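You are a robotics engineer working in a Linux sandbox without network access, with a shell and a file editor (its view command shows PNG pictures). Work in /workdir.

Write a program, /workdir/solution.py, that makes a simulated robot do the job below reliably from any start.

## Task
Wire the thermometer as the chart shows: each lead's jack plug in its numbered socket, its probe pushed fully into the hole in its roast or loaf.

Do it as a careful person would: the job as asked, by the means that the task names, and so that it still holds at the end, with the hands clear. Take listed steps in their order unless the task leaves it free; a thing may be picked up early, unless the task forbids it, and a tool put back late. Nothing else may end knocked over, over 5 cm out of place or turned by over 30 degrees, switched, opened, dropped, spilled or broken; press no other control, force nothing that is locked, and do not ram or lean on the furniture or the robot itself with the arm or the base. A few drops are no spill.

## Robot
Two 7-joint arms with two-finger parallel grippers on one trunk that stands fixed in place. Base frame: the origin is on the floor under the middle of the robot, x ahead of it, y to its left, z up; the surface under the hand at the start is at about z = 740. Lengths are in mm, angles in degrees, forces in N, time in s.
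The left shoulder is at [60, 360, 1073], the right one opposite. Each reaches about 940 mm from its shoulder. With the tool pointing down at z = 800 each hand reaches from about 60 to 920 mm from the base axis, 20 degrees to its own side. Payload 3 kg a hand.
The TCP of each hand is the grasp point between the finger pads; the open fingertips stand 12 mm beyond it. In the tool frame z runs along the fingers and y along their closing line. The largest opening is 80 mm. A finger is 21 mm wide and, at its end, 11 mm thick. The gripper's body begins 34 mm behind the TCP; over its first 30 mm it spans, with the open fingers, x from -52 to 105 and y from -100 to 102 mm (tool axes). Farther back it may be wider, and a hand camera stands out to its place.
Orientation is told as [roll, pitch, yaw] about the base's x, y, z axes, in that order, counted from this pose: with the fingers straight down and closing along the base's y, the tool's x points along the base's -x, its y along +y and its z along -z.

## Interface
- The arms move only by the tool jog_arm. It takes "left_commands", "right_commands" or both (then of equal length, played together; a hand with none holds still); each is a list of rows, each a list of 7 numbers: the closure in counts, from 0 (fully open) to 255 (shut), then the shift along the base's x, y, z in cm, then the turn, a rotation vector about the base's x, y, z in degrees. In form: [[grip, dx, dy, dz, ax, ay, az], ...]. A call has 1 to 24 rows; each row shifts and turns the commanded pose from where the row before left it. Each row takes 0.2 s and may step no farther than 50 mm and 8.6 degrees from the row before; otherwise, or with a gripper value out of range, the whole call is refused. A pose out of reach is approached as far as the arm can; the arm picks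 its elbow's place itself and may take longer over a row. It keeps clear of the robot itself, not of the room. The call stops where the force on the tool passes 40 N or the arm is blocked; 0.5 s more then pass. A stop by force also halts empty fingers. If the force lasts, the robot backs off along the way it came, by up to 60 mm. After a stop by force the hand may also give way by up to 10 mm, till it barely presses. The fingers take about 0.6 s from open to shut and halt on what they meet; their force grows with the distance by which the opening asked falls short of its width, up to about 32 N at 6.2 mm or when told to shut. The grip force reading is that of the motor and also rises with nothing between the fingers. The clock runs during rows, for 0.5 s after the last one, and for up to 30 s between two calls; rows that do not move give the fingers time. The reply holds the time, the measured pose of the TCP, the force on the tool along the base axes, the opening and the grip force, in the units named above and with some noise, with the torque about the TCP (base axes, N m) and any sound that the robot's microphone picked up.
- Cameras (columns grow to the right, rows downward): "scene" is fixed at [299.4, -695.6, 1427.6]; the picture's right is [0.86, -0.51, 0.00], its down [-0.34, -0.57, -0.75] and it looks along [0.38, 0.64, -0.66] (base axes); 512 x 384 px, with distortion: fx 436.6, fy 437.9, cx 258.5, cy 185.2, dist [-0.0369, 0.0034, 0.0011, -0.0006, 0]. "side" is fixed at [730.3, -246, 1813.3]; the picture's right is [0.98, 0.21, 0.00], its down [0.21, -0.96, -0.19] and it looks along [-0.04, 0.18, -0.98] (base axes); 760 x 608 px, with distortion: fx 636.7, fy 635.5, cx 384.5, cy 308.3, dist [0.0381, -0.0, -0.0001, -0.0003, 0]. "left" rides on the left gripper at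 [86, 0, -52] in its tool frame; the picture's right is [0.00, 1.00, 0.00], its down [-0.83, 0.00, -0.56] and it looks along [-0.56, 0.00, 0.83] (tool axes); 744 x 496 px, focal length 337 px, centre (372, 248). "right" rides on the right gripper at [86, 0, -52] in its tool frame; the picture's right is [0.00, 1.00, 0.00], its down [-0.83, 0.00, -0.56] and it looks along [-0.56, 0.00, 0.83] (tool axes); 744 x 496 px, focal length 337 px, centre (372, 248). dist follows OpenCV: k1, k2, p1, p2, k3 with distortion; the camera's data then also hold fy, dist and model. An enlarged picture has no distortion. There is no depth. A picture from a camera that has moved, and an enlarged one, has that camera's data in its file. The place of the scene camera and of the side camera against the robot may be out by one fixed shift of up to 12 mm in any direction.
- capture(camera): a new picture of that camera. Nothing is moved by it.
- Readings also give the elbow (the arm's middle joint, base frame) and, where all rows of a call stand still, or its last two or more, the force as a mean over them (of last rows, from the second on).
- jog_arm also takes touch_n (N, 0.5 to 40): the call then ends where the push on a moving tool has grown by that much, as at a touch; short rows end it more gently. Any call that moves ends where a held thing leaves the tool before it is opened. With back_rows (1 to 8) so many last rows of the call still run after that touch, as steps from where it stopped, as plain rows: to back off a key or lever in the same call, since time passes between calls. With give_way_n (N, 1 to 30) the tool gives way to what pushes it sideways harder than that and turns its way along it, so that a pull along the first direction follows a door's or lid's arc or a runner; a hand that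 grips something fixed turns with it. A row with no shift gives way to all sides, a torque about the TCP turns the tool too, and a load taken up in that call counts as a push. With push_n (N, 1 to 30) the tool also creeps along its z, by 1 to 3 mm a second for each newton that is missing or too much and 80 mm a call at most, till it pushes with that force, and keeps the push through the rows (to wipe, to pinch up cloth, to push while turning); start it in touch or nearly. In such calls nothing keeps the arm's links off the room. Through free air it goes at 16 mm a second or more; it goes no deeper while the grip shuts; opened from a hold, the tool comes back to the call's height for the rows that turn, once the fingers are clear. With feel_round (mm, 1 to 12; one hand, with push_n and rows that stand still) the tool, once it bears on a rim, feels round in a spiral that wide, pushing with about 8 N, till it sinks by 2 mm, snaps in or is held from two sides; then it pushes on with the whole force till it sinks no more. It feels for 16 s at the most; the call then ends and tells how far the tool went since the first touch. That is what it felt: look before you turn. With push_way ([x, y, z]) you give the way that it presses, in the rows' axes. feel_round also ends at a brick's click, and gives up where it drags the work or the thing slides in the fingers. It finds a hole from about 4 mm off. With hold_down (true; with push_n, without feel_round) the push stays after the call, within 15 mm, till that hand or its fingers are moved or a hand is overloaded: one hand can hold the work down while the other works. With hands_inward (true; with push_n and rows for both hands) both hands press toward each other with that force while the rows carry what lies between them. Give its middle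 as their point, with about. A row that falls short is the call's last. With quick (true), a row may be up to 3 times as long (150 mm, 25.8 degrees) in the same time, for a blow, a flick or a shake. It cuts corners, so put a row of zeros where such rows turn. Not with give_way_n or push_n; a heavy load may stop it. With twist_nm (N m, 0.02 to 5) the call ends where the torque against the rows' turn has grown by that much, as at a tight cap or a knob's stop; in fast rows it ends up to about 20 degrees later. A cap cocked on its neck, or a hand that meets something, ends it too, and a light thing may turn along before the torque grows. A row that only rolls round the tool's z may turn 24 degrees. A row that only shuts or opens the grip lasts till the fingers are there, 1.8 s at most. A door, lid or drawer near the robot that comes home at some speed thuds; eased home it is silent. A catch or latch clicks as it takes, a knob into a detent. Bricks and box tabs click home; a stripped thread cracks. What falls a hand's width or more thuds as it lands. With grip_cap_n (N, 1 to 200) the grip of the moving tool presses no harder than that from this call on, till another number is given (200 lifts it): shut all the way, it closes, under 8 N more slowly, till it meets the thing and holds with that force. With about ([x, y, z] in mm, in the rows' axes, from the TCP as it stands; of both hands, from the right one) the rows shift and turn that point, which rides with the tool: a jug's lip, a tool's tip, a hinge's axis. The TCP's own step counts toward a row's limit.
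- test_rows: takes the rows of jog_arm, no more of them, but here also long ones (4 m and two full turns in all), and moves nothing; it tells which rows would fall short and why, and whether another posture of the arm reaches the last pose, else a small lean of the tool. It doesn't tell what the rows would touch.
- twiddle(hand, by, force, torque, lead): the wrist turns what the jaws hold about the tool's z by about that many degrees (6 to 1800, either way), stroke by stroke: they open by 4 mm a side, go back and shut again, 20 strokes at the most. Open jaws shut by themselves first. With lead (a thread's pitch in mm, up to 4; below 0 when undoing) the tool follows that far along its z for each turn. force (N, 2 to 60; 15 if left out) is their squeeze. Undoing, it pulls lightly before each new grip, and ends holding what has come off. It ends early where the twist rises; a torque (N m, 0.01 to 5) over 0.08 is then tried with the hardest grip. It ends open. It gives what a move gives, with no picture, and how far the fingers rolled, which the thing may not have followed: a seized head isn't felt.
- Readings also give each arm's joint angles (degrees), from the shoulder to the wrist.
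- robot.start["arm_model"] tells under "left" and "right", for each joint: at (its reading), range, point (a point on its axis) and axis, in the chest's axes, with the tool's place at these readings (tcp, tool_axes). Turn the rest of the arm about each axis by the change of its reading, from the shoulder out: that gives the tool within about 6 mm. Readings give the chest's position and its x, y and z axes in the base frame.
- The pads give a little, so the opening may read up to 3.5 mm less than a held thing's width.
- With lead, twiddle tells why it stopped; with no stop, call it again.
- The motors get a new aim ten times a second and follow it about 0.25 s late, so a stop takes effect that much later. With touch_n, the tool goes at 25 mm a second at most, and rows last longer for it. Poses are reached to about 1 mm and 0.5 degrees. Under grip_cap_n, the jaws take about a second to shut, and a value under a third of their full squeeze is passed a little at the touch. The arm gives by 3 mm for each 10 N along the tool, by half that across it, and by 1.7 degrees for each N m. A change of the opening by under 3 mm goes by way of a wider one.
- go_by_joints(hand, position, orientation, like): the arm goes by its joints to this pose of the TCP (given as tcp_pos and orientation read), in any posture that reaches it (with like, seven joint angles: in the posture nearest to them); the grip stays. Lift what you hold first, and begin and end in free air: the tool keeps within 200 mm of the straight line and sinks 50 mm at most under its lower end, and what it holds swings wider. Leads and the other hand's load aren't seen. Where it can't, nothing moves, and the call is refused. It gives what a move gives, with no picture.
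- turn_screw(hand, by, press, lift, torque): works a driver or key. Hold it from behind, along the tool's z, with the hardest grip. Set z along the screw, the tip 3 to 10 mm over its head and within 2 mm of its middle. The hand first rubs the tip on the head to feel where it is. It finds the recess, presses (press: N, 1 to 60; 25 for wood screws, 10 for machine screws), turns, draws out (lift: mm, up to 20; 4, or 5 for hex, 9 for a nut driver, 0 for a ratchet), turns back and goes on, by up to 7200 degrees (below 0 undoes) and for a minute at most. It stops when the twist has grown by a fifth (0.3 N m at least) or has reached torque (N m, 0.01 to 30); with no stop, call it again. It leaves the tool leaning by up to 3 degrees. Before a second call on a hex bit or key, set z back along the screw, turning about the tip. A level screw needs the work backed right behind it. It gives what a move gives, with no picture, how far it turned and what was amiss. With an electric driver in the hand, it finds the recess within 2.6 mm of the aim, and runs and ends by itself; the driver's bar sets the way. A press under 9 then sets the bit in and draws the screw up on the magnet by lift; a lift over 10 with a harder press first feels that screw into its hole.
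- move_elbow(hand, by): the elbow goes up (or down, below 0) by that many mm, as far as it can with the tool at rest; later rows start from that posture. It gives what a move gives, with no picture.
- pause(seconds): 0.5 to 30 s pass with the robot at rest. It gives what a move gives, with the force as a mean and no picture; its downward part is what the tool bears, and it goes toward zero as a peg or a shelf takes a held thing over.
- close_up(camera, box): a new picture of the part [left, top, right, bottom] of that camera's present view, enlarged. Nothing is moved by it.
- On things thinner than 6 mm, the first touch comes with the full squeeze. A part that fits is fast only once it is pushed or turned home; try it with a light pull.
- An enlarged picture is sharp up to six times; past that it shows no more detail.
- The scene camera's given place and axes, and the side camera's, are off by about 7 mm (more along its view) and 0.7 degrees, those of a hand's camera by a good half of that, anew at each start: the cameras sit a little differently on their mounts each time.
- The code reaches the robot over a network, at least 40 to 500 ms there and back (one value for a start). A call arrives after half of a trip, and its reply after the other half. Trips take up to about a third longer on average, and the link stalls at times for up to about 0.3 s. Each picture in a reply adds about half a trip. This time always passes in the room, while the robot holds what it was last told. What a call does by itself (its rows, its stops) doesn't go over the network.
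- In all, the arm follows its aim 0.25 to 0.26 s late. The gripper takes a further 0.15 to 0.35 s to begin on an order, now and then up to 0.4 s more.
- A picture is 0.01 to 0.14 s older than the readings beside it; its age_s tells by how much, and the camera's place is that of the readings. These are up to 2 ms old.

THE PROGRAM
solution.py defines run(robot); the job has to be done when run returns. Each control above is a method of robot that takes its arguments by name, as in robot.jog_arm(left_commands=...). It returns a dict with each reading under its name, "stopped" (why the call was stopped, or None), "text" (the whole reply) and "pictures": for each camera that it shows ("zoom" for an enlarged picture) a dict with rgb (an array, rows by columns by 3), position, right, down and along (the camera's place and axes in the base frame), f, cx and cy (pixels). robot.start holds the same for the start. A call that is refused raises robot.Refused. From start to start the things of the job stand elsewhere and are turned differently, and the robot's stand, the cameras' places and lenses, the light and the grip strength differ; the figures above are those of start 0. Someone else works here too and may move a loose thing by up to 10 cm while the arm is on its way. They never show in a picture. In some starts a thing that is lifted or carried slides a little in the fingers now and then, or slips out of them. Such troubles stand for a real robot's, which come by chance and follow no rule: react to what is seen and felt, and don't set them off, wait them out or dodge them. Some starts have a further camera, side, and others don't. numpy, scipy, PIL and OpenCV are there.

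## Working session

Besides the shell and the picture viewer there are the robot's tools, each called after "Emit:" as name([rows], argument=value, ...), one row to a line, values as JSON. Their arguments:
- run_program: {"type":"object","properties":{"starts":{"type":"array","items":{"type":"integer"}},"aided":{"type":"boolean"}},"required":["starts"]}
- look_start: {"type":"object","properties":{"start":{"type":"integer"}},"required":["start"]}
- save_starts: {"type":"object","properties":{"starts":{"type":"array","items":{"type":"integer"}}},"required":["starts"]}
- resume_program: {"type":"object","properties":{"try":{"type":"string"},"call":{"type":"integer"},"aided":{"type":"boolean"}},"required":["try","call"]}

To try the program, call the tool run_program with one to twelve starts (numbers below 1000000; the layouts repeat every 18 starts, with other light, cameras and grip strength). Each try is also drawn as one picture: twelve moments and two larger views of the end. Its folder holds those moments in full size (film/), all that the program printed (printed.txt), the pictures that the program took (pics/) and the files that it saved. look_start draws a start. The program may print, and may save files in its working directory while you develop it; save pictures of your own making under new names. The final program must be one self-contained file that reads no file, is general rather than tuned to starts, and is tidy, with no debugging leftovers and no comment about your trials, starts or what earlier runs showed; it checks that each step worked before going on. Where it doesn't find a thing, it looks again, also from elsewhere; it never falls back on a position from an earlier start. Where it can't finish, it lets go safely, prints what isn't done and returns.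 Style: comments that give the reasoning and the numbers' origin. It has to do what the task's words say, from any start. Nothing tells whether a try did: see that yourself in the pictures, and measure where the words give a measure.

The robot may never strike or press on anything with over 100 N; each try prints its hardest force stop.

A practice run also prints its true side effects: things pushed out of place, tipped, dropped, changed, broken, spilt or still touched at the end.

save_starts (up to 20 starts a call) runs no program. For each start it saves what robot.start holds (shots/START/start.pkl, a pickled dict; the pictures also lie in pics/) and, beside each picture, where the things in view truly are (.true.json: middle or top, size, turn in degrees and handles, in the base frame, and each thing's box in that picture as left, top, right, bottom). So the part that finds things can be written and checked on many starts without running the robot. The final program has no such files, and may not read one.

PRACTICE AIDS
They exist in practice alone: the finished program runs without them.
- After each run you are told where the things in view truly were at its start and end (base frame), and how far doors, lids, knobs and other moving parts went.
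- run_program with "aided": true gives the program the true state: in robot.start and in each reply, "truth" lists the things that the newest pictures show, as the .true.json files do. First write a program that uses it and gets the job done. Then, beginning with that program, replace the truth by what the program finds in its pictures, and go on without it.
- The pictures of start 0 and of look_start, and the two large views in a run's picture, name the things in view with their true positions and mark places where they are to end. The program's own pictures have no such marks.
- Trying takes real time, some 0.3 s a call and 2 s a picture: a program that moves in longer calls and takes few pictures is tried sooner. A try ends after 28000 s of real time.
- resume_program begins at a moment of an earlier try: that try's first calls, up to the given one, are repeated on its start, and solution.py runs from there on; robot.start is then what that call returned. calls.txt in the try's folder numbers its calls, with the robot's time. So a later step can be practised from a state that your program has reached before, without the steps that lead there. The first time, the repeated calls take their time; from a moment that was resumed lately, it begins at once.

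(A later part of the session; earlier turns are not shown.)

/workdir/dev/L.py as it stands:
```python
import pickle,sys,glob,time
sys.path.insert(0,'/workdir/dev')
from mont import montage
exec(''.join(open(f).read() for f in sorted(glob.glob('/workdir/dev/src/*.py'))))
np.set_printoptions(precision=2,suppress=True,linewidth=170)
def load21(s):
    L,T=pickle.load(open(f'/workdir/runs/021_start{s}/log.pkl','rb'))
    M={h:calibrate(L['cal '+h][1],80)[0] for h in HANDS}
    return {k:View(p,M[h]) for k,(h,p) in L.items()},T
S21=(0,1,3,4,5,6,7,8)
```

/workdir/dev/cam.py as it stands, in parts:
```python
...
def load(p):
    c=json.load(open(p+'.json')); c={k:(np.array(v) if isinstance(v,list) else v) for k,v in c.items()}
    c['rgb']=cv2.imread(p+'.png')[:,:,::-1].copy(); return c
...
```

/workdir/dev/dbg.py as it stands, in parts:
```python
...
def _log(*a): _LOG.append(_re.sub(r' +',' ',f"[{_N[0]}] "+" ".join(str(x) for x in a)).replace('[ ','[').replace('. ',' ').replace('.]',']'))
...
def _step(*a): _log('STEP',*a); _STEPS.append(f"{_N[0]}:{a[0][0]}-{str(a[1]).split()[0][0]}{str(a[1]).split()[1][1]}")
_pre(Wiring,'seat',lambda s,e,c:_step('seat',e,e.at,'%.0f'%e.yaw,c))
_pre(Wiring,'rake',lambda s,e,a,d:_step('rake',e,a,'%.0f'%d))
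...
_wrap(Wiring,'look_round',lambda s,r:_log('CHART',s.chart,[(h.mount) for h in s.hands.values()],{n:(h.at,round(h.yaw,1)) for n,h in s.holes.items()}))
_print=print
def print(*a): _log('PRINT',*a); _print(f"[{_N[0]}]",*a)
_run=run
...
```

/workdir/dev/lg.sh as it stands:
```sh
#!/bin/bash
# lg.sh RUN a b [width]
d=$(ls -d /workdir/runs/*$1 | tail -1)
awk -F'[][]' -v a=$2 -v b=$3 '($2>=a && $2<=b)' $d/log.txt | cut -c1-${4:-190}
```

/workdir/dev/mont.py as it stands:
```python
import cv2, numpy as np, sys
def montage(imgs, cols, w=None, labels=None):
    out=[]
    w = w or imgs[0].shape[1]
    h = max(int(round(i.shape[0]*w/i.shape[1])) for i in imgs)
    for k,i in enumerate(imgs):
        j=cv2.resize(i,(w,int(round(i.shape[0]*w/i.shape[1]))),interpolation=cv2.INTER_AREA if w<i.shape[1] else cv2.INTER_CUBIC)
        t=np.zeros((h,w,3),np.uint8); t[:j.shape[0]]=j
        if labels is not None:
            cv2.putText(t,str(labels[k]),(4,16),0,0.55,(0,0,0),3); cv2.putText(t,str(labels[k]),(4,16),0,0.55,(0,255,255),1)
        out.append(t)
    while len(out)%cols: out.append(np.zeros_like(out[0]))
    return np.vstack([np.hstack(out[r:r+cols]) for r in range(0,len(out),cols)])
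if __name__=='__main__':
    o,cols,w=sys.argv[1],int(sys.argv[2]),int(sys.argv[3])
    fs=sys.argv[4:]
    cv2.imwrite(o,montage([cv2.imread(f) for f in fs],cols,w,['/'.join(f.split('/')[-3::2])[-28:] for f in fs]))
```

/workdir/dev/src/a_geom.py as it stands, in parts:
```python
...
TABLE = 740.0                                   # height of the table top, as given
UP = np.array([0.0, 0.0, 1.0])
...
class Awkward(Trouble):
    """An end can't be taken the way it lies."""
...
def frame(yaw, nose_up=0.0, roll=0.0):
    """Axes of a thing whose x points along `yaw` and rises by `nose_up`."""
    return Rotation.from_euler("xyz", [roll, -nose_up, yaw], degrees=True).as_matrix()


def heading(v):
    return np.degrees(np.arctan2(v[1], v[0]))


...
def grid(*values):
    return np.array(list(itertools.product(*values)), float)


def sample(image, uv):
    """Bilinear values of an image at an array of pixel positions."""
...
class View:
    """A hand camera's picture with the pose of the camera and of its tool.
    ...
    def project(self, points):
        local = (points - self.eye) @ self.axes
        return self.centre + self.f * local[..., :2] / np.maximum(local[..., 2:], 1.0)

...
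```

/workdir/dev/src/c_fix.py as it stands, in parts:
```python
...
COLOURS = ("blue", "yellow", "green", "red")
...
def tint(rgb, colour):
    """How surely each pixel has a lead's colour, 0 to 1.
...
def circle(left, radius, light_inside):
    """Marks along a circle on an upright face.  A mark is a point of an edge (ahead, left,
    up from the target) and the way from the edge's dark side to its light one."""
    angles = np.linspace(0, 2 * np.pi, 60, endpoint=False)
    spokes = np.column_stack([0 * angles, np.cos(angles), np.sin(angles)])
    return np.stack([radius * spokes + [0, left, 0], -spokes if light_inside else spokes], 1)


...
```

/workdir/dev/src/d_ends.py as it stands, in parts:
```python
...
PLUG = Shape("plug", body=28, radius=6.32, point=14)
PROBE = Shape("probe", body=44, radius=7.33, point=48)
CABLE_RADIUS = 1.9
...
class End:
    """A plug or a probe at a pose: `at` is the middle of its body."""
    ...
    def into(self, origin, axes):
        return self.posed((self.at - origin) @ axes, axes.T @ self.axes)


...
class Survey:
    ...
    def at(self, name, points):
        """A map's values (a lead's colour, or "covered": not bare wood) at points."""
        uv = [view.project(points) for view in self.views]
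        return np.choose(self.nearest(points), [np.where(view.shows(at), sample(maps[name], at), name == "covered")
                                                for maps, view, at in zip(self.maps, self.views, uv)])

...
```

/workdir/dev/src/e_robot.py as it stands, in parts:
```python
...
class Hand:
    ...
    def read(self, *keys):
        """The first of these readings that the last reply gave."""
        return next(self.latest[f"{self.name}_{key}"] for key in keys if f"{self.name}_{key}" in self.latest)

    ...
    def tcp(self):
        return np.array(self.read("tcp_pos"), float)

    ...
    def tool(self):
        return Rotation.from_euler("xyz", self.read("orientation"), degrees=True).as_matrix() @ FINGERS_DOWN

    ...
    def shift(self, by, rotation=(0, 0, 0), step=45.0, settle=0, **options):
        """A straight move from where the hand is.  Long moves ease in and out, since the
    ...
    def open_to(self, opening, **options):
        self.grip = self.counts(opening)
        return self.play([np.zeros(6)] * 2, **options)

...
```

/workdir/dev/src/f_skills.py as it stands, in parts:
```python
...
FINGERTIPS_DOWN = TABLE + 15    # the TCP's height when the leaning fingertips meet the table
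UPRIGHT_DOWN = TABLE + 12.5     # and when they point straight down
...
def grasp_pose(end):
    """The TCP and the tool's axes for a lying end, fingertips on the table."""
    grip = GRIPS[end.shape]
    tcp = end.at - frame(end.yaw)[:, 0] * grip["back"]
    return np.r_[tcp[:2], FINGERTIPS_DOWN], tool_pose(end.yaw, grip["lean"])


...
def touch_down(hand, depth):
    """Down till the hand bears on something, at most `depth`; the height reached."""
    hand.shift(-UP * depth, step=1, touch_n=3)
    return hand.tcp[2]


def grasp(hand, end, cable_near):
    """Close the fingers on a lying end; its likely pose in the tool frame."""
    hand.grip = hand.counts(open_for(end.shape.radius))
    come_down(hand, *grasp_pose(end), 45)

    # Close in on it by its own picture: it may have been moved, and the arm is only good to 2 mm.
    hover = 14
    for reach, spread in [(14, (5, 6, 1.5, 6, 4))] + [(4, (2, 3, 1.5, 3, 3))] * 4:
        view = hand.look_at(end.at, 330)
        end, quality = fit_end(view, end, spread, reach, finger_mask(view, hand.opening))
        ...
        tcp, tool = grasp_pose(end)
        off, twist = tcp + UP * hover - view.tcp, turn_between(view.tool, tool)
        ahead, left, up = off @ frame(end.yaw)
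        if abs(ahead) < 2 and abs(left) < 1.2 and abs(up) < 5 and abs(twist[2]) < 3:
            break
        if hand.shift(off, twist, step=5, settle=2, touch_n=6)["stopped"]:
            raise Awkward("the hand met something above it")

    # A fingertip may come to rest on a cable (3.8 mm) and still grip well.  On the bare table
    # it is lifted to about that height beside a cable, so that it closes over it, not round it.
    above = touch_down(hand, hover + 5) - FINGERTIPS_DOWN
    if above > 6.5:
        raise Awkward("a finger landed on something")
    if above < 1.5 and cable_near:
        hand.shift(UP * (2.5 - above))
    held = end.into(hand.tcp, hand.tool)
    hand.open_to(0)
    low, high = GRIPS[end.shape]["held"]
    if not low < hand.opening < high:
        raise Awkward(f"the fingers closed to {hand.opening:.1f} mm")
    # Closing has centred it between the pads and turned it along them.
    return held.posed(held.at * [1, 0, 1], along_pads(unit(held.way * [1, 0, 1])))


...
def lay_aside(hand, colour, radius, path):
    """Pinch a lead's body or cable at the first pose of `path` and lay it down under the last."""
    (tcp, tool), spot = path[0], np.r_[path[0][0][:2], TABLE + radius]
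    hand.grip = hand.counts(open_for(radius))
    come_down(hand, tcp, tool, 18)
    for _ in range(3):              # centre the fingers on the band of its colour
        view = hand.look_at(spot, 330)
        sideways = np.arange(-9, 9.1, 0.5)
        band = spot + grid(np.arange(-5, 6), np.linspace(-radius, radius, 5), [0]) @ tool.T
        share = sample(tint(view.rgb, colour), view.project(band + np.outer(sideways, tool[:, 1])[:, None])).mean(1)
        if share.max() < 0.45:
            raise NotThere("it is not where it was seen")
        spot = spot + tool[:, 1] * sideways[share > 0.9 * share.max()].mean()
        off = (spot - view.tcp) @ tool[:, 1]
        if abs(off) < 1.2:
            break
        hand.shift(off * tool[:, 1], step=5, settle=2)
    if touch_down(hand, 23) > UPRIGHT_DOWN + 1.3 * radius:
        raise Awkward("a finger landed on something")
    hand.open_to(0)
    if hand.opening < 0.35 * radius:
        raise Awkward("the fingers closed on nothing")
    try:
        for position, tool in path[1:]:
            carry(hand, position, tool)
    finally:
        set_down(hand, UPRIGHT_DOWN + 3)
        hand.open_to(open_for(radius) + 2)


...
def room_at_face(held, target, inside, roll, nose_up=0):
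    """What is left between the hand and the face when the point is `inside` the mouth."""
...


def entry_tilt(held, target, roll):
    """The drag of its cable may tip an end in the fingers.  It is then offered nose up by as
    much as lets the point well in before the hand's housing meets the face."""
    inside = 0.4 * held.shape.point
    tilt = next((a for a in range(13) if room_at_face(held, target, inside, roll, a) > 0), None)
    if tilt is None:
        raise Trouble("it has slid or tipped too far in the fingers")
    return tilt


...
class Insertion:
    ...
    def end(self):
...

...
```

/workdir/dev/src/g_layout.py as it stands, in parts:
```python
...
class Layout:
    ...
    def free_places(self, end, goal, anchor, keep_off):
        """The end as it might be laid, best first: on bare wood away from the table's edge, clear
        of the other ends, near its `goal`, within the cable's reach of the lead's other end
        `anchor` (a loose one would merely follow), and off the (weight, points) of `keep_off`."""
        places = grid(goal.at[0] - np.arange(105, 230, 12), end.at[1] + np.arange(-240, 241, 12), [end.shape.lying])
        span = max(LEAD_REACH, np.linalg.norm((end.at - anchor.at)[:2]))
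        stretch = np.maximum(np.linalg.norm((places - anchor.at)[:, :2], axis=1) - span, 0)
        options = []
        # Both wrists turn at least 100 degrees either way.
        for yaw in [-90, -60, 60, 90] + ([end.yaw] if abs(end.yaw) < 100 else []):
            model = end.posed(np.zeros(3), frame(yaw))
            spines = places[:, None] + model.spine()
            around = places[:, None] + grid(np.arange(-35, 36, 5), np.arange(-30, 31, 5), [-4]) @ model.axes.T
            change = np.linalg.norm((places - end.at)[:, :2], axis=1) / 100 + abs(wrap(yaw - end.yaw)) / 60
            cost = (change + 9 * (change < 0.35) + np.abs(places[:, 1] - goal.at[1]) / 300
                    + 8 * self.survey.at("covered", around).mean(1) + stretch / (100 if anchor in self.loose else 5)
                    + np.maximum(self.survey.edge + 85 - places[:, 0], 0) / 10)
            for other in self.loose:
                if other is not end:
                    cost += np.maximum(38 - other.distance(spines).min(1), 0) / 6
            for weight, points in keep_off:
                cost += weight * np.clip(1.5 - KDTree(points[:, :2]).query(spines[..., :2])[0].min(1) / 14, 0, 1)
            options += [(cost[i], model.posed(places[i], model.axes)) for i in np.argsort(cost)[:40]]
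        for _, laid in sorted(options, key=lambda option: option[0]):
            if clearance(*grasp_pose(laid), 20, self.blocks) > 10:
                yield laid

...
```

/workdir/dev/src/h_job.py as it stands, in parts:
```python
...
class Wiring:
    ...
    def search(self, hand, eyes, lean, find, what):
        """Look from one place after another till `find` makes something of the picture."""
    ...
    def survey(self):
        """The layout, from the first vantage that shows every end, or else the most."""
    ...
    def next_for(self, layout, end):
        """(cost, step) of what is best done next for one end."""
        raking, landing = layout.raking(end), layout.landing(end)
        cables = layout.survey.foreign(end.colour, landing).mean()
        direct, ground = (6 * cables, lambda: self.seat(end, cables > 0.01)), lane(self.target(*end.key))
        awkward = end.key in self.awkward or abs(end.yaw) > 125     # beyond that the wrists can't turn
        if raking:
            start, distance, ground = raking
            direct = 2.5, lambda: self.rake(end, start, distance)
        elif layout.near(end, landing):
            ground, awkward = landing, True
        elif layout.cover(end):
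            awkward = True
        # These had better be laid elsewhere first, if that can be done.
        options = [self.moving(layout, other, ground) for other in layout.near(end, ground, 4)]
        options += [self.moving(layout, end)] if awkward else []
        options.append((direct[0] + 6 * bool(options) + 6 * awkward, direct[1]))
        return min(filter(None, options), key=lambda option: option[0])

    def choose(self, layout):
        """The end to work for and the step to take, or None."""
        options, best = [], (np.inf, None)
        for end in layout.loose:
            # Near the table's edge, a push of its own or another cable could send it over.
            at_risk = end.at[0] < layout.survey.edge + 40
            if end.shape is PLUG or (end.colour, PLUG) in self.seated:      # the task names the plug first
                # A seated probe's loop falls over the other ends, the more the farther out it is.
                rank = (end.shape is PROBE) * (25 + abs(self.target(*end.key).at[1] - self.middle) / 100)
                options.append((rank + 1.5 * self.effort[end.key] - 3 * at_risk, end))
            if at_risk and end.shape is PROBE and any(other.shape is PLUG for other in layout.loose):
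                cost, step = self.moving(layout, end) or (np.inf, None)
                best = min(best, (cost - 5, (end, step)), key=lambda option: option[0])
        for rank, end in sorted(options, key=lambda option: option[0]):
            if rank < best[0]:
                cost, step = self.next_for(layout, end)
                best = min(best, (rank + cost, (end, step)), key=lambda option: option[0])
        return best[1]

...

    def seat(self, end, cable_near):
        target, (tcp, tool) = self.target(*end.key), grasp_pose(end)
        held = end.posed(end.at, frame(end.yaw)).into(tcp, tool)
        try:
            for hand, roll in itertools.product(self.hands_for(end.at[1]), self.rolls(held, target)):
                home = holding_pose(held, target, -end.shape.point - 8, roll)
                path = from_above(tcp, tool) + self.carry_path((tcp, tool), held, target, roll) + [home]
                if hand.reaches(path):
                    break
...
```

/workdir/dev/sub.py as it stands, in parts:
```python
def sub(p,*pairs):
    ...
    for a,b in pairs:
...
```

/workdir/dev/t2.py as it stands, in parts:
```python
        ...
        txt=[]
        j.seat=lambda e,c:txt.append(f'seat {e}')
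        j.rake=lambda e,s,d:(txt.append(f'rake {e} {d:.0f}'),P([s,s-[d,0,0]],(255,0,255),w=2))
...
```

View /workdir/view/a.png

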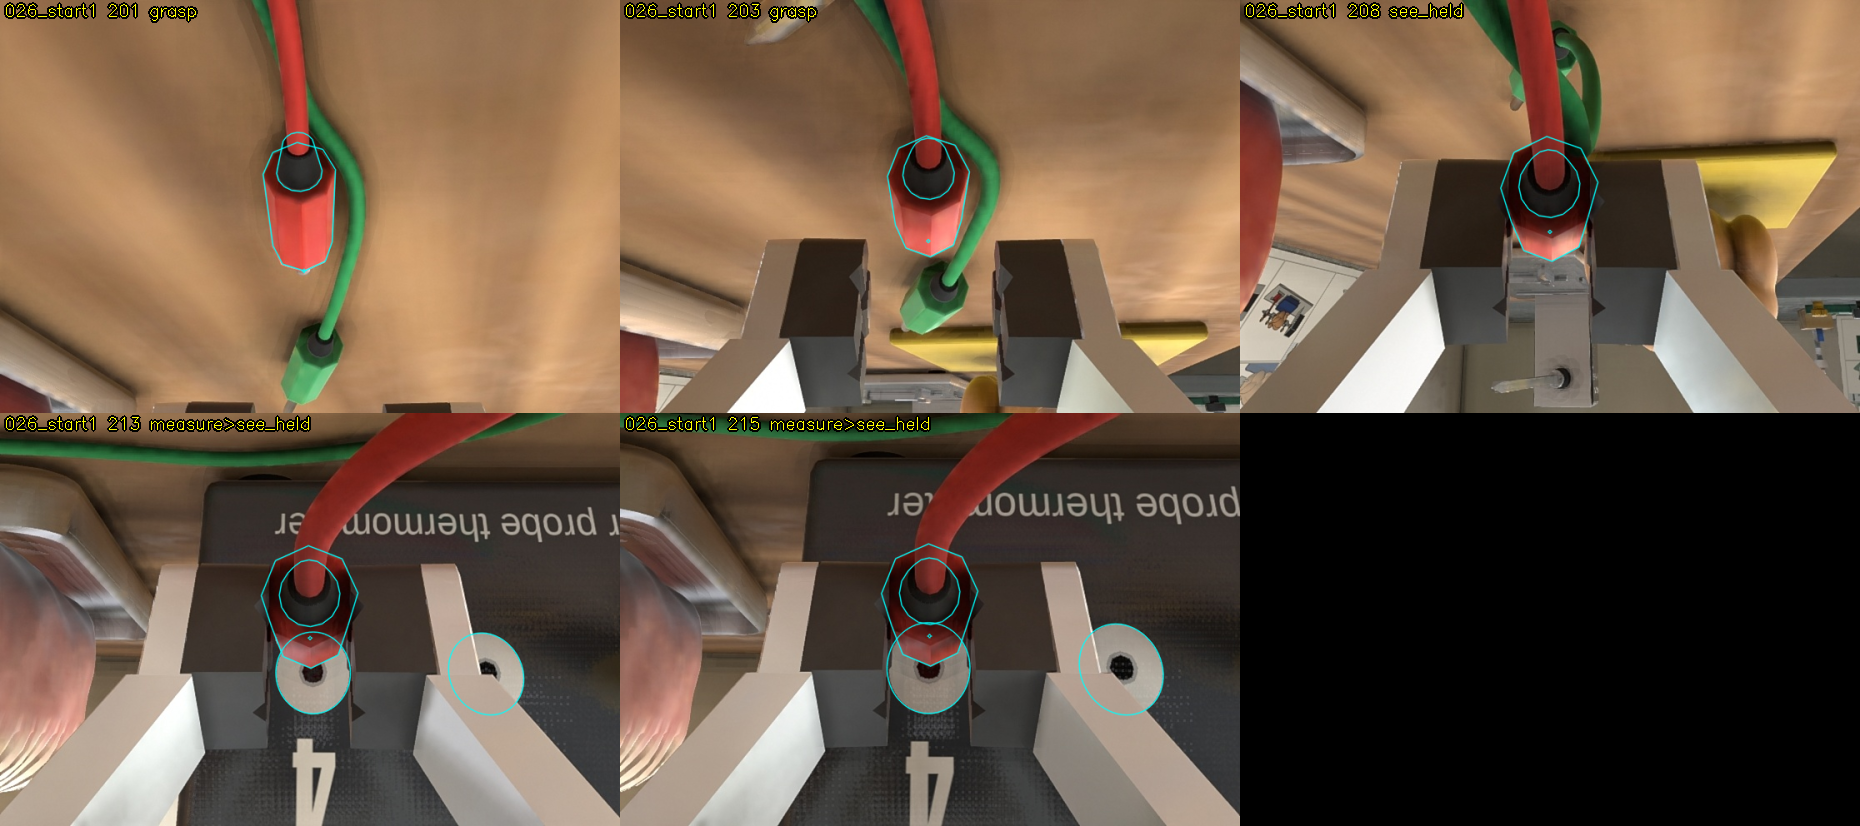

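```bash
cd /workdir && python3 dev/ortho.py 026_start1 11,12,13,14,15,17,18,19
```

```text
8
```

View /workdir/view/a.png

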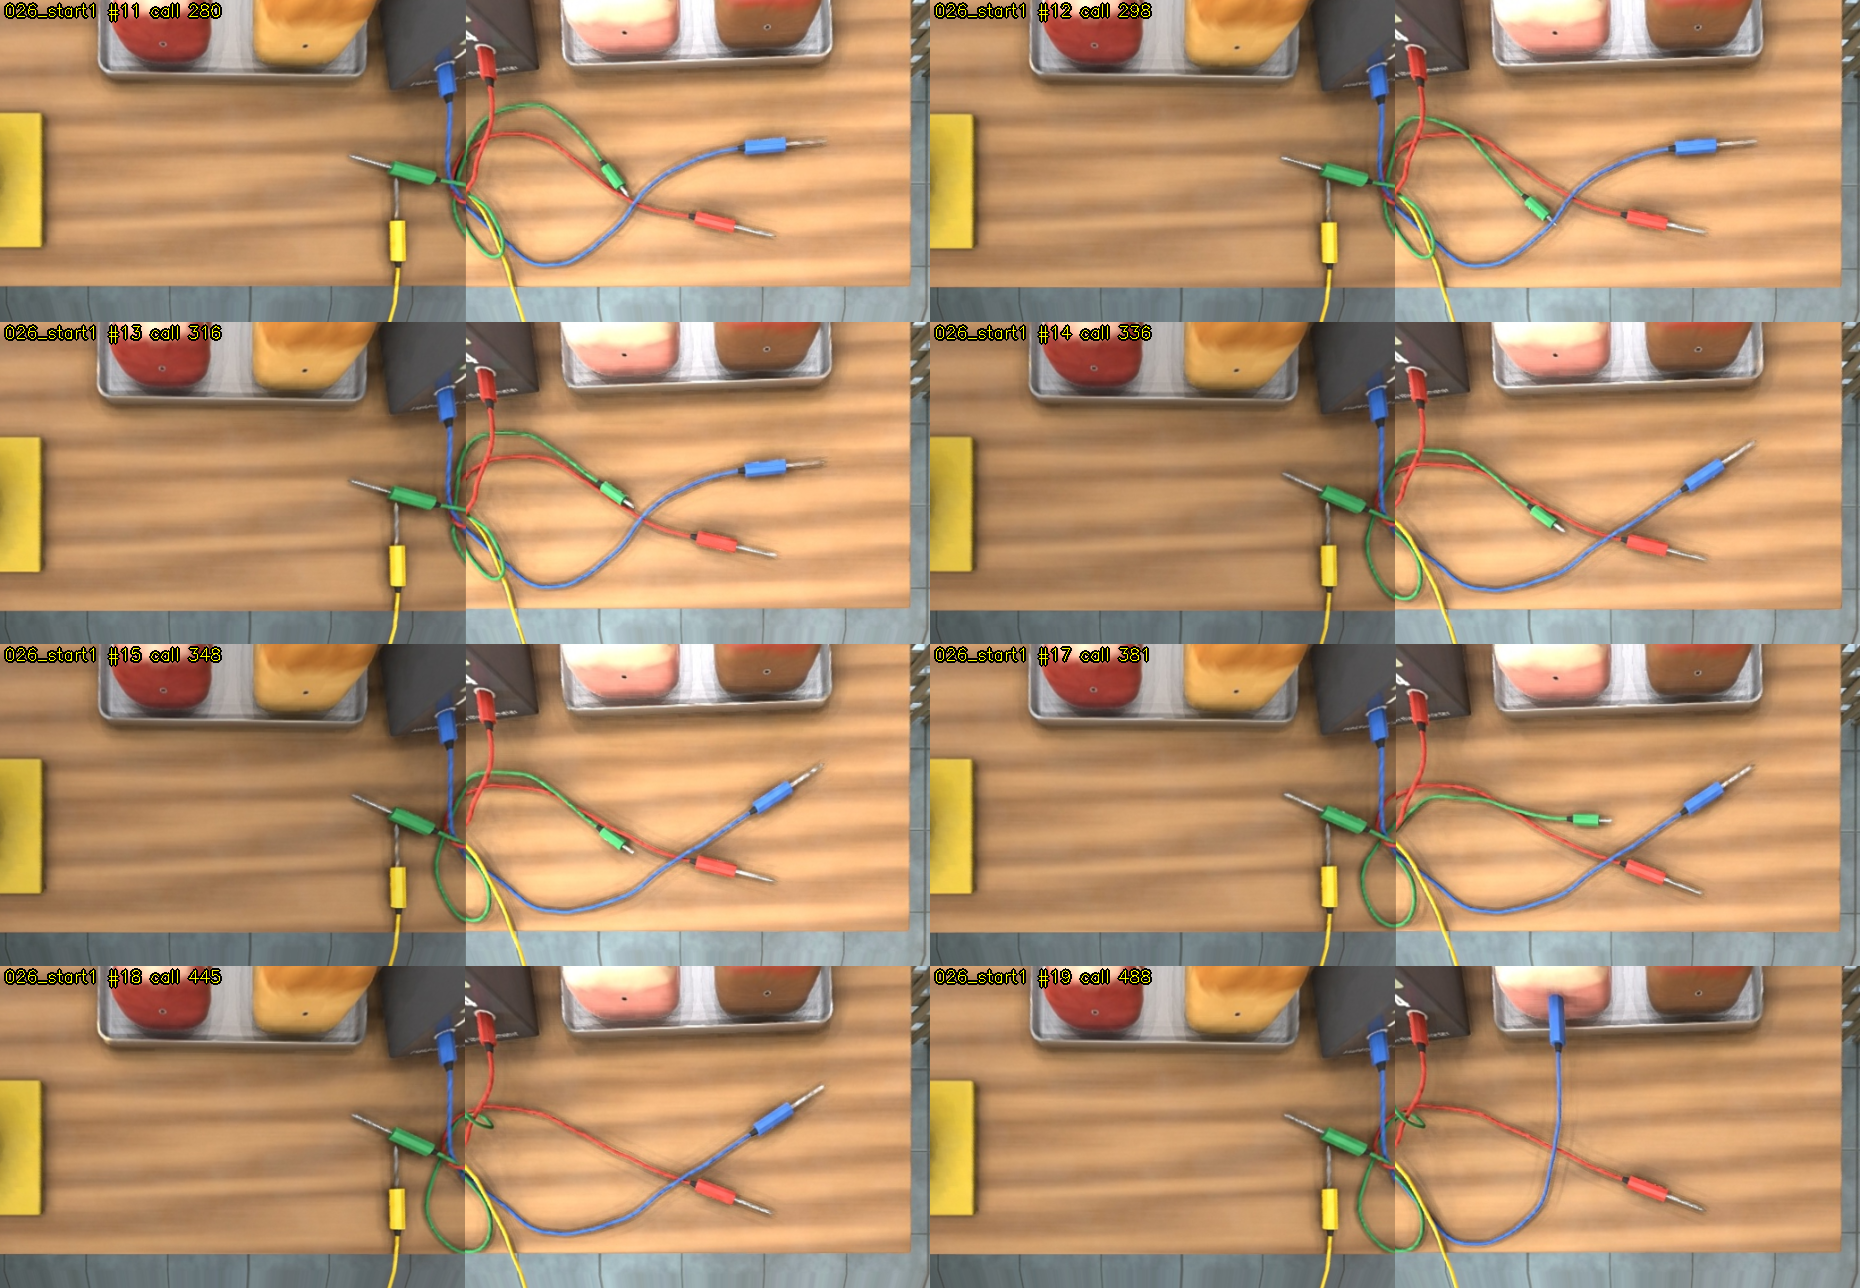

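```bash
cd /workdir && python3 dev/ortho.py 026_start1 20,21,22,23,28,32; grep -E "LOOSE" runs/026_start1/log.txt | sed -n '20,24p' | cut -c1-200
```

```text
6
[489] LOOSE yellow probe [559 80] 1 c0; green probe [633 64] 65 c0; red probe [581 -277] -111 c0; 
[537] LOOSE green probe [635 65] 65 c0; red probe [580 -277] -112 c0; 
[576] LOOSE green probe [674 6] 19 c111; 
[588] LOOSE green probe [674 28] 46 c0; 
[600] LOOSE green probe [672 24] 39 c97; 
```

View /workdir/view/a.png

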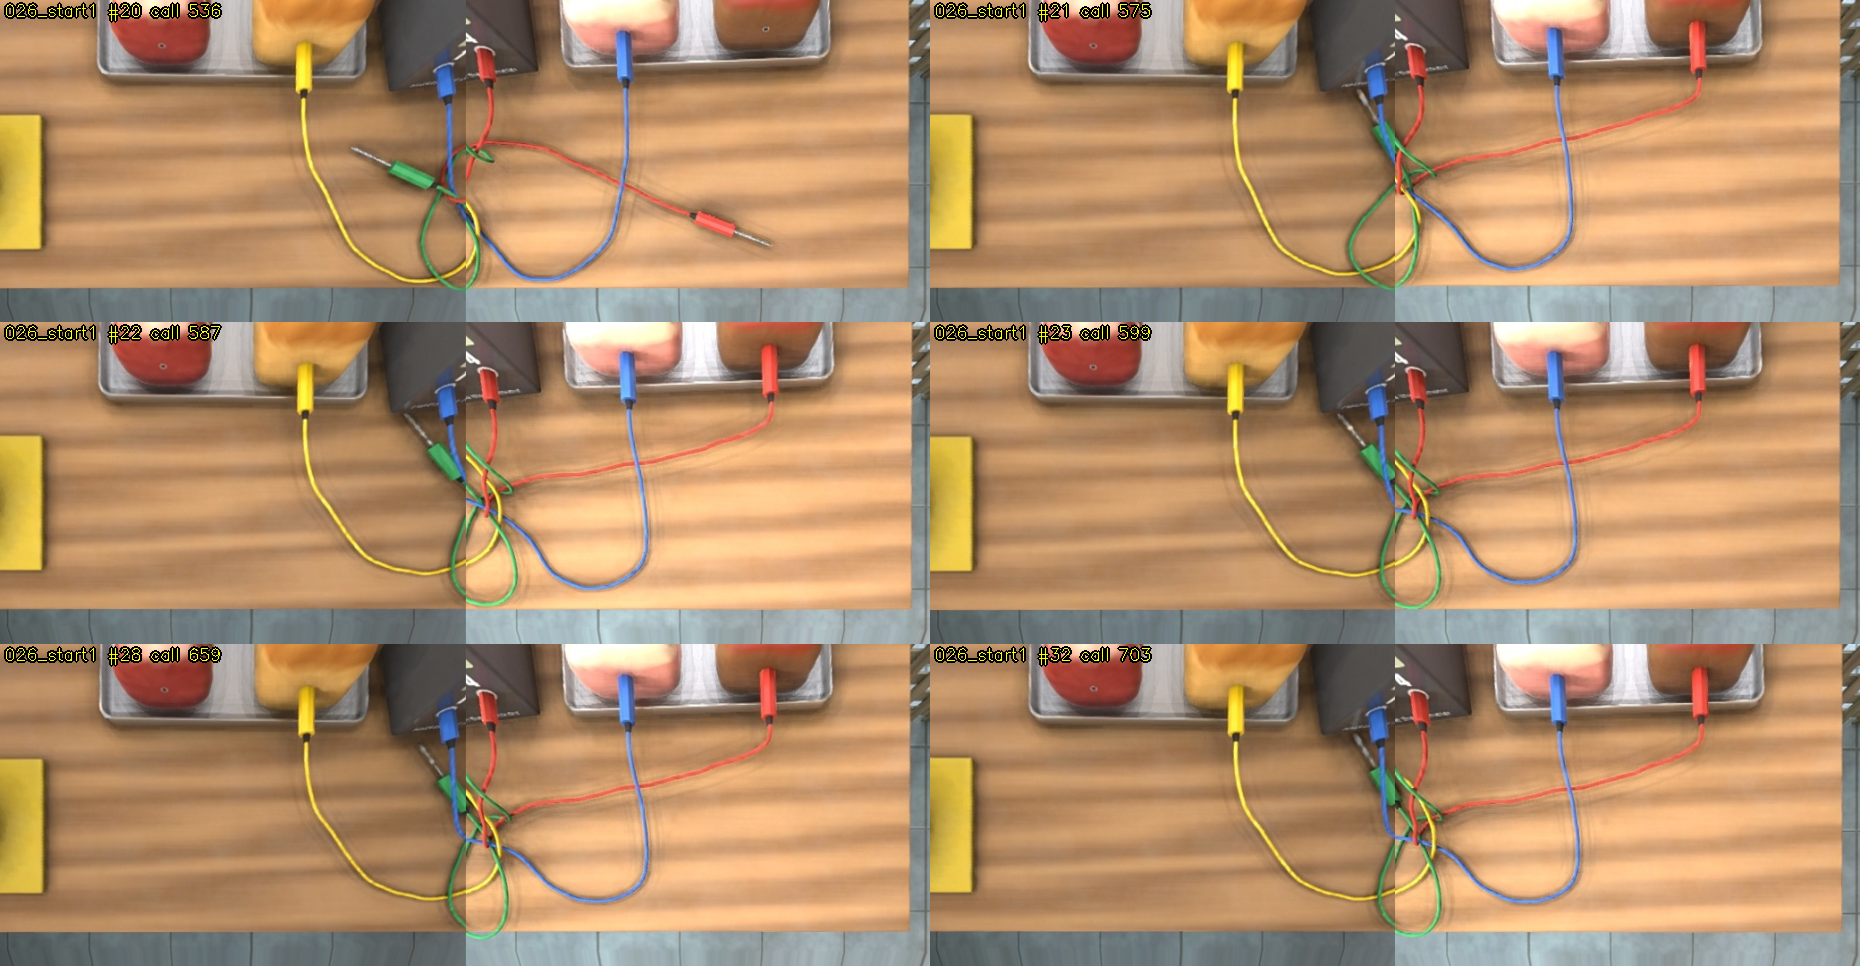

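```bash
cd /workdir && cat > dev/gs.py <<'E'
import re,glob,sys
for d in sorted(sum([glob.glob(f'/workdir/runs/{a}_*') for a in sys.argv[1:]],[])):
    try: L=open(d+'/log.txt').read().split('\n')
    except: continue
    for i,l in enumerate(L):
        if 'grasp>touch_down' in l:
            z=float(re.search(r'-> \[([^\]]*)\]',l).group(1).split()[2])
            step=[x for x in L[:i] if 'STEP' in x][-1]
            nxt=[]
            for x in L[i+1:]:
                if 'STEP' in x: break
                nxt.append(x)
            op=[x for x in nxt if 'open_to' in x]
            z2=float(re.search(r'-> \[([^\]]*)\]',op[0]).group(1).split()[2]) if op else 0
            w=re.search(r' w (\S+)',op[0]).group(1) if op else ''
            f=[re.search(r'tool (\[[^\]]*\]) lean (\S+)',x).groups() for x in nxt if ' fit ' in x]
            print(d[-10:].replace('start',''),l.split()[0],' '.join(step.split()[3:5]),step.split()[-1][0],'%.1f %.1f'%(z-755,z2-755),w,f[:1],[g[1] for g in f[1:2]],'PRINT' if any('PRINT' in x and 'All' not in x for x in nxt) else '')
E
python3 dev/gs.py 023 024 025 026 | awk '$5=="T" || $6>1.6' | cut -c1-130; python3 dev/gs.py 023 024 025 026 | awk '$5=="F"{print $6}' | sort -n | tr '\n' ' '
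```

```text
Traceback (most recent call last):
  File "/workdir/dev/gs.py", line 8, in <module>
    step=[x for x in L[:i] if 'STEP' in x][-1]
         ~~~~~~~~~~~~~~~~~~~~~~~~~~~~~~~~~^^^^
IndexError: list index out of range
Traceback (most recent call last):
  File "/workdir/dev/gs.py", line 8, in <module>
    step=[x for x in L[:i] if 'STEP' in x][-1]
         ~~~~~~~~~~~~~~~~~~~~~~~~~~~~~~~~~^^^^
IndexError: list index out of range
```

```bash
cd /workdir && python3 dev/gs.py 025 026 | awk '$5=="T" || $6>1.6' | cut -c1-130; python3 dev/gs.py 025 026 | awk '$5=="F"{print $6}' | sort -n | tr '\n' ' '; echo; grep -h "lay_aside>touch_down" runs/02[56]*/log.txt | grep -o -- "-> \[[^]]*\]" | awk '{gsub(/[][]/,"");print $4-752.5}' | tr '\n' ' '
```

```text
025_1 [667] green plug T 0.0 2.8 11.2 [('[-4.9 -0.2 15.4]', '24.1')] ['23.9'] PRINT
025_1 [910] green plug T 0.9 1.7 10.9 [('[-1.5 -0.9 14.2]', '29.6')] ['30.1'] 
025_1 [989] green probe T -1.0 4.0 12.4 [('[-7.1 0.1 14.1]', '15.5')] ['15.4'] 
025_4 [83] blue plug T 3.9 4.1 10.9 [('[-3.6 -0.1 16.5]', '25.5')] ['37.2'] 
025_4 [169] green plug T 0.5 2.2 11.2 [('[-5.2 0.1 15.7]', '24.9')] ['24.8'] 
025_4 [361] green probe T -0.4 2.6 13.3 [('[-11.6 -0.1 14.9]', '15.7')] ['15.9'] 
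025_5 [210] green plug T 3.8 3.9 10.8 [('[-3.3 -0 15.2]', '24.9')] ['24.7'] 
025_5 [404] green probe T -0.6 2.9 12.6 [('[-10.2 0.1 15 ]', '14.9')] ['15.4'] 
026_1 [204] red plug T 1.2 1.3 11.1 [('[-5.7 -0 13.5]', '25.7')] ['26.1'] 
026_1 [391] green plug T 0.7 2.2 11.1 [('[-3.5 0.1 13.9]', '24.9')] ['24.7'] 
26_10 [237] green plug T 4.2 2.9 10.6 [('[-6.3 0.2 17.8]', '23.9')] ['24.0'] 
26_10 [359] green probe T -1.1 3.2 12.7 [('[-7.9 -0.1 14.6]', '14.4')] ['14.4'] 
26_10 [453] blue probe T 2.7 2.7 12.9 [('[-9.8 0 15.2]', '15.8')] ['15.5'] 
26_12 [278] blue probe T 1.3 3.2 13.4 [('[-9 -0.1 13.5]', '15.4')] ['15.4'] 
26_12 [448] green probe T -0.4 2.5 12.6 [('[-8.4 -0 14.4]', '15.3')] ['15.3'] 
026_9 [107] blue plug T -0.2 1.9 10.8 [('[-3.9 -0.1 13.6]', '19.1')] ['34.3'] 
026_9 [169] yellow plug T 2.5 2.8 10.9 [('[-7 0.2 17.6]', '24.2')] ['24.5'] 
026_9 [237] green plug T 0.5 3.0 10.6 [('[-4.9 0 15.3]', '25.0')] ['25.0'] 
026_9 [449] green probe T 0.2 1.3 12.6 [('[-8.5 0 12.9]', '15.4')] ['15.1'] 
-1.5 -1.4 -1.2 -1.1 -1.0 -0.9 -0.9 -0.9 -0.7 -0.7 -0.6 -0.4 -0.4 -0.4 -0.1 -0.1 0.0 0.1 0.1 0.1 0.3 0.3 0.3 0.4 0.4 0.6 0.7 0.7 0.8 0.8 1.0 1.0 1.0 1.3 1.4 1.4 1.5 
-1.2 0.2 0.3 3.5 -0.5 -0.3 -0.8 -0.4 -0.8 2.3 -0.6 -0.2 2.5 4.2 2.7 -0.3 -0.6 -0.2 -1.1 
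```

```bash
cd /workdir && dev/lg.sh 026_start1 155 159 210; dev/lg.sh 026_start1 247 251 210;  dev/lg.sh 026_start1 256 262 210; grep CHART runs/026_start1/log.txt | cut -c200-700; grep -m8 "circ" runs/026_start1/log.txt | tail -5
```

```text
[155] LOOSE blue probe [666 -333] -100 c0; yellow probe [594 209] 50 c0; green plug [716 -183] -83 c0; green probe [665 357] 87 c0; red plug [693 247] 81 c0; red probe [615 -291] -97 c0; 
[155] CHOOSE green plug
[155] STEP rake green plug [724 -153.3 755 ] 64
[156] rake>come_down r 7 g 250 [81.4 123.9 -100.9] [0 -35 0] -> [725.2 -152 902.2] [0 -23 0] F [0.1 0.4 -0.6] w 2.2 T [716 -187 746] 90
[157] come_down><genexpr> r 24 g 250 [-1 -1.2 -113.4] touch=6 -> [724.3 -152.6 797 ] [0 -23 0] F [-0.4 -0.2 0 ] w 2.2 row 24 changed by as much as was asked; the comm T [716 -187 746] 90
[158] come_down><genexpr> r 10 g 250 [-0.3 -0.7 -26 ] [0 0 0] touch=6 -> [724.3 -153.7 788.5] [0 -23 0] F [-0.1 0.1 -0.1] w 2.2 row 4 changed by as much as was asked; the comma T [716 -187 746] 90
[158] PRINT green plug: the hand met something on its way down
[159] park>aim_camera l 2 g 0 [-0.3 -0.4 -0.9] [0 0 0] -> [643.4 283.4 1000.1] [0 12 0] F [-0.8 -0.4 0 ] w 79.6 T [716 -187 746] 90
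[247] LOOSE blue probe [668 -333] -100 c0; yellow probe [560 80] 2 c0; green plug [721 -185] -104 c0; green probe [635 65] 74 c0; red probe [587 -277] -104 c0; 
[247] CHOOSE green plug
[247] STEP rake green plug [735.3 -155.9 755 ] 98
[248] rake>come_down r 7 g 250 [91 121.7 -101.5] [0 -35 0] -> [735 -155 898.4] [0 -23 0] F [-0.2 0.5 -0.1] w 1.8 T [720 -189 747] 90
[249] come_down><genexpr> r 24 g 250 [0.3 -0.8 -114.3] [0 0 0] touch=6 -> [734 -156 826] [0 -23 0] F [0.1 0.2 -0.6] w 1.8 row 18 changed by as much as was asked; the comm T [720 -189 747] 90
[250] come_down><genexpr> r 16 g 250 [1.3 0.1 -55 ] [0 0 0] touch=6 -> [733.4 -156.3 824.8] [1 -23 0] F [-0.4 -0.6 -0.2] w 1.8 row 3 changed by as much as was asked; the comma T [720 -189 747] 90
[250] PRINT green plug: the hand met something on its way down
[251] park>aim_camera l 2 g 0 [1 0.2 -0.1] -> [643.7 281.5 1000.8] [0 12 0] F [0.4 0.8 0 ] w 79.9 T [720 -189 747] 90
[256] LOOSE blue probe [667 -333] -100 c0; yellow probe [559 79] 1 c0; green plug [720 -186] -104 c0; green probe [634 63] 73 c0; red probe [587 -278] -104 c0; 
[256] CHOOSE green plug
[256] STEP rake green plug [737.6 -185.9 755 ] 101
[257] rake>come_down r 7 g 250 [93.6 89.9 -100.4] [0 -35 0] -> [736.5 -185.5 901.4] [0 -23 0] F [-0.1 0 0.5] w 1.2 T [720 -189 747] 90
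[258] come_down><genexpr> r 24 g 250 [1 -0.4 -112.7] touch=6 -> [737.8 -185.7 787.2] [0 -23 0] F [0.3 1 0.4] w 1.2 T [720 -189 747] 90
[259] come_down><genexpr> r 7 g 250 [0.2 -0.1 -17.7] touch=6 -> [736.7 -187.2 769.3] [0 -23 0] F [0.1 -0.1 -0.1] w 1.2 T [720 -189 747] 90
[260] rake>touch_down r 21 g 250 [0 0 -21] touch=3 -> [738.4 -185.4 766 ] [0 -23 0] F [0 -0.2 -0.1] w 1.1 row 7 changed by as much as was asked; the comma T [720 -189 747] 90
[261] rake>rake r 24 g 250 [-93.5 0 0 ] push_=2 -> [643.7 -186.1 757.4] [0 -23 0] F [1.4 0.4 2.6] w 1.2 T [708 -190 747] 90
[262] rake>rake r 2 g 250 [-7.8 0 0 ] push_=2 -> [635.6 -186.8 757.5] [0 -23 0] F [1.7 0.3 2.1] w 1.2 T [708 -190 747] 90
oast': (array([752 , 332 , 784.5]), -1.0), 'bread loaf': (array([749.6, 193.6, 784.5]), -1.0), 'pork roast': (array([765.9, -187.9, 784.5]), 2.2), 'meat loaf': (array([771.3, -328.5, 784.5]), 2.2)}
[10] circ [752 332 784.5] yaw -0.0 q 1.00 n 60
[12] circ [659.9 -65.2 784.5] yaw -0.0 q 0.62 n 37
[12] circ [661.4 -75.7 784.5] yaw -0.0 q 0.62 n 37
[12] circ [667.3 -109.6 784.5] yaw -0.0 q 0.57 n 34
[12] circ [765.9 -187.9 784.5] yaw -0.0 q 1.00 n 60
```

```bash
cd /workdir && cat dev/xb.sh dev/sub.py; ls dev; sed -n '155,160p' runs/026_start1/calls.txt | cut -c1-300
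```

```text
#!/bin/sh
# xb.sh FILE: library + experiment (defines run) + harness
cd /workdir; cat dev/src/*.py $1 dev/dbg.py > solution.py; python3 -m py_compile solution.py
def sub(p,*pairs):
    p='/workdir/dev/src/'+p; s=open(p).read()
    for a,b in pairs:
        assert s.count(a)==1,(p,a,s.count(a)); s=s.replace(a,b)
    open(p,'w').write(s)
def between(p,a,b,new):
    p='/workdir/dev/src/'+p; s=open(p).read(); assert s.count(a)==1,(a,s.count(a)); i=s.index(a); j=s.index(b,i) if b else len(s)
    open(p,'w').write(s[:i]+new+s[j:])
L.py
ba.py
build.sh
cam.py
dbg.py
e1.py
e10.py
e11.py
e12.py
e13.py
e14.py
e15.py
e16.py
e17.py
e2.py
e3.py
e4.py
e5.py
e6.py
e7.py
e8.py
e9.py
gs.py
lg.sh
lib0.py
mont.py
mounts.pkl
old_g_plan.py
ortho.py
ortho0.py
show.py
showlog.py
src
sub.py
t1.py
t2.py
t3.py
t4.py
tri.py
truth.py
wander.py
x1.py
x2.py
xb.sh
155 349.4 s capture
156 353.9 s jog_arm
157 359.8 s jog_arm
158 361.7 s jog_arm
159 363.2 s jog_arm
160 364.8 s jog_arm
```

```bash
cd /workdir && python3 - <<'E'
import sys; sys.path.insert(0,'/workdir/dev')
from sub import *
sub('f_skills.py',("if room_at_face(held, target, inside, roll, a) > 0)","if room_at_face(held, target, inside, roll, a) > 1)"))
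sub('h_job.py',("layout.survey.edge + 40","layout.survey.edge + 27"))
sub('g_layout.py',("np.abs(places[:, 1] - goal.at[1]) / 300","np.abs(places[:, 1] - goal.at[1]) / 400"))
sub('f_skills.py',
('''def grasp(hand, end, cable_near):
''','''def cable_beside(view, colour, radius, at, yaw):
    """Whether another lead lies so near a body that fingers closing at `at` would gather it."""
    across = radius + np.arange(6)
    ground = np.r_[at[:2], TABLE + 2] + grid(np.arange(-10, 11, 2), np.r_[across, -across], [0]) @ frame(yaw).T
    return sum(sample(tint(view.rgb, other), view.project(ground)).sum() for other in COLOURS if other != colour) > 3


def close_at(hand, floor, leeway, over_cable):
    """Down till the fingertips touch, which on the bare table is at the height `floor` (to
    1.5 mm), and shut them: if need be so far above it that they pass over a cable (3.8 mm)."""
    above = touch_down(hand, hand.tcp[2] - floor + 5) - floor
    if above > leeway:
        raise Awkward("a finger landed on something")
    if over_cable:
        hand.shift(UP * (4.5 if above < 2 else 1), settle=1)
    hand.open_to(0)


def grasp(hand, end):
'''),
('''    # A fingertip may come to rest on a cable (3.8 mm) and still grip well.  On the bare table
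    # it is lifted to about that height beside a cable, so that it closes over it, not round it.
    above = touch_down(hand, hover + 5) - FINGERTIPS_DOWN
    if above > 6.5:
        raise Awkward("a finger landed on something")
    if above < 1.5 and cable_near:
        hand.shift(UP * (2.5 - above))
    held = end.into(hand.tcp, hand.tool)
    hand.open_to(0)
''','''    # A fingertip may come to rest on a cable and still grip well.
    close_at(hand, FINGERTIPS_DOWN, 6.5, cable_beside(view, end.colour, end.shape.radius, tcp, end.yaw))
    held = end.into(hand.tcp, hand.tool)
'''),
('''    if touch_down(hand, 23) > UPRIGHT_DOWN + 1.3 * radius:
        raise Awkward("a finger landed on something")
    hand.open_to(0)
''','''    close_at(hand, UPRIGHT_DOWN, 1.3 * radius,
             radius > CABLE_RADIUS and cable_beside(view, colour, radius, spot, heading(tool[:, 0])))
'''))
sub('h_job.py',("lambda: self.seat(end, cables > 0.01)","lambda: self.seat(end)"),("def seat(self, end, cable_near):","def seat(self, end):"),("grasp(hand, end, cable_near)","grasp(hand, end)"))
s=open('/workdir/dev/dbg.py').read().replace("lambda s,e,c:_step('seat',e,e.at,'%.0f'%e.yaw,c))","lambda s,e:_step('seat',e,e.at,'%.0f'%e.yaw,'-'))")
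s=s.replace("_print=print\n","_cb=cable_beside\ndef cable_beside(*a):\n    r=_cb(*a); r and _log('BESIDE'); return r\n_print=print\n"); open('/workdir/dev/dbg.py','w').write(s)
s=open('/workdir/dev/t2.py').read().replace("lambda e,c:txt","lambda e:txt"); open('/workdir/dev/t2.py','w').write(s)
E
dev/build.sh; cat dev/L.py dev/show.py | head -60; cat dev/x2.py | head -30
```

```text
1797 solution.py
import pickle,sys,glob,time
sys.path.insert(0,'/workdir/dev')
from mont import montage
exec(''.join(open(f).read() for f in sorted(glob.glob('/workdir/dev/src/*.py'))))
np.set_printoptions(precision=2,suppress=True,linewidth=170)
def load21(s):
    L,T=pickle.load(open(f'/workdir/runs/021_start{s}/log.pkl','rb'))
    M={h:calibrate(L['cal '+h][1],80)[0] for h in HANDS}
    return {k:View(p,M[h]) for k,(h,p) in L.items()},T
S21=(0,1,3,4,5,6,7,8)
"""show.py RUN 'calls' [cols] [width]: pictures taken at these call numbers (a-b ranges) with overlays"""
import pickle,sys,cv2,glob,numpy as np
sys.path.insert(0,'/workdir/dev')
from mont import montage
ims=[];lab=[]
args=sys.argv[1:]; cols=3; w=620
if args[-1].startswith('c'): cols=int(args.pop()[1:]); w=min(744,1860//cols)
for run,sel in zip(args[::2],args[1::2]):
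    P=pickle.load(open(sorted(glob.glob(f'/workdir/runs/*{run}'))[-1]+'/pics.pkl','rb'))
    if sel.startswith('@'): pick=[p for p in P if sel[1:] in p['tag']]
    else:
        R=[tuple(map(int,(s.split('-')*2)[:2])) for s in sel.split(',')]; pick=[p for p in P if any(a<=p['n']<=b for a,b in R)]
    for p in pick:
        im=cv2.imdecode(p['jpg'],1)
        for l in p['lines']: cv2.polylines(im,[(np.array(l)*16).astype(np.int32)],True,(255,255,0),1,cv2.LINE_AA,4)
        ims.append(im); lab.append(f"{run} {p['n']} {p['tag'][-40:]}")
cv2.imwrite('/workdir/view/a.png',montage(ims[:30],cols,w,lab)); print(len(ims))

def run(robot):
    _STATE['key']='blue jack plug'
    h=Hand(robot,'left',dict(robot.start)); h.grip=255
    way=[1.0,0,0]; Z=[np.zeros(6)]
    h.force()
    for n in (2.5,3.5,4.5):
        for _ in range(2):
            try: r=h.play(Z*6,push_n=n,push_way=way,give_way_n=1)
            except robot.Refused as e: print(e); return
            h.force()
    print(r['text'][:600])
```

```bash
cd /workdir && cat > dev/t5.py <<'E'
from L import *
def mkview(p):
    v=View.__new__(View); v.__dict__.update(p['cam']); v.rgb=cv2.imdecode(p['jpg'],1)[:,:,::-1].copy(); return v
if __name__=='__main__':
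  ims=[];lab=[]
  for d in sorted(sum([glob.glob(f'/workdir/runs/{a}_*') for a in sys.argv[1:]],[])):
    P=pickle.load(open(d+'/pics.pkl','rb'))
    for p,q in zip(P,P[1:]):
        if p['tag'].endswith('grasp') and 'see_held' in q['tag'] and 'fits' in p:
            c,k,at,ax=p['fits'][-1][:4]; e=End(c,PLUG if k=='plug' else PROBE,at,ax); v=mkview(p)
            across=e.shape.radius+np.arange(6); tcp=grasp_pose(e)[0]
            g=np.r_[tcp[:2],TABLE+2]+grid(np.arange(-10,11,2),np.r_[across,-across],[0])@frame(e.yaw).T
            s=sum(sample(tint(v.rgb,o),v.project(g)).sum() for o in COLOURS if o!=c)
            if s>0.5:
                im=cv2.imdecode(p['jpg'],1)
                for u in v.project(g): cv2.circle(im,tuple(u.astype(int)),1,(255,255,255))
                ims+=[im,cv2.imdecode(q['jpg'],1)]; lab+=[f"{d[-11:]} {p['n']} {s:.1f}",str(q['n'])]
  cv2.imwrite('/workdir/view/a.png',montage(ims[:30],6,310,lab)); print(lab)
E
cd dev; python3 t5.py 025 026
```

```text
['/025_start1 183 1.4', '187', '/025_start1 666 1.5', '671', '/025_start1 909 1.8', '914', '/025_start1 988 0.8', '993', '/025_start4 82 4.8', '86', '/025_start4 168 3.2', '173', '/025_start4 360 3.3', '365', '/025_start5 209 2.0', '213', '/025_start5 403 2.6', '408', '/026_start1 203 35.9', '208', '/026_start1 390 0.6', '395', '026_start10 236 33.7', '240', '026_start10 358 1.8', '363', '026_start10 452 31.2', '456', '026_start12 277 4.6', '282', '/026_start9 236 1.5', '241', '/026_start9 448 4.6', '453']
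```

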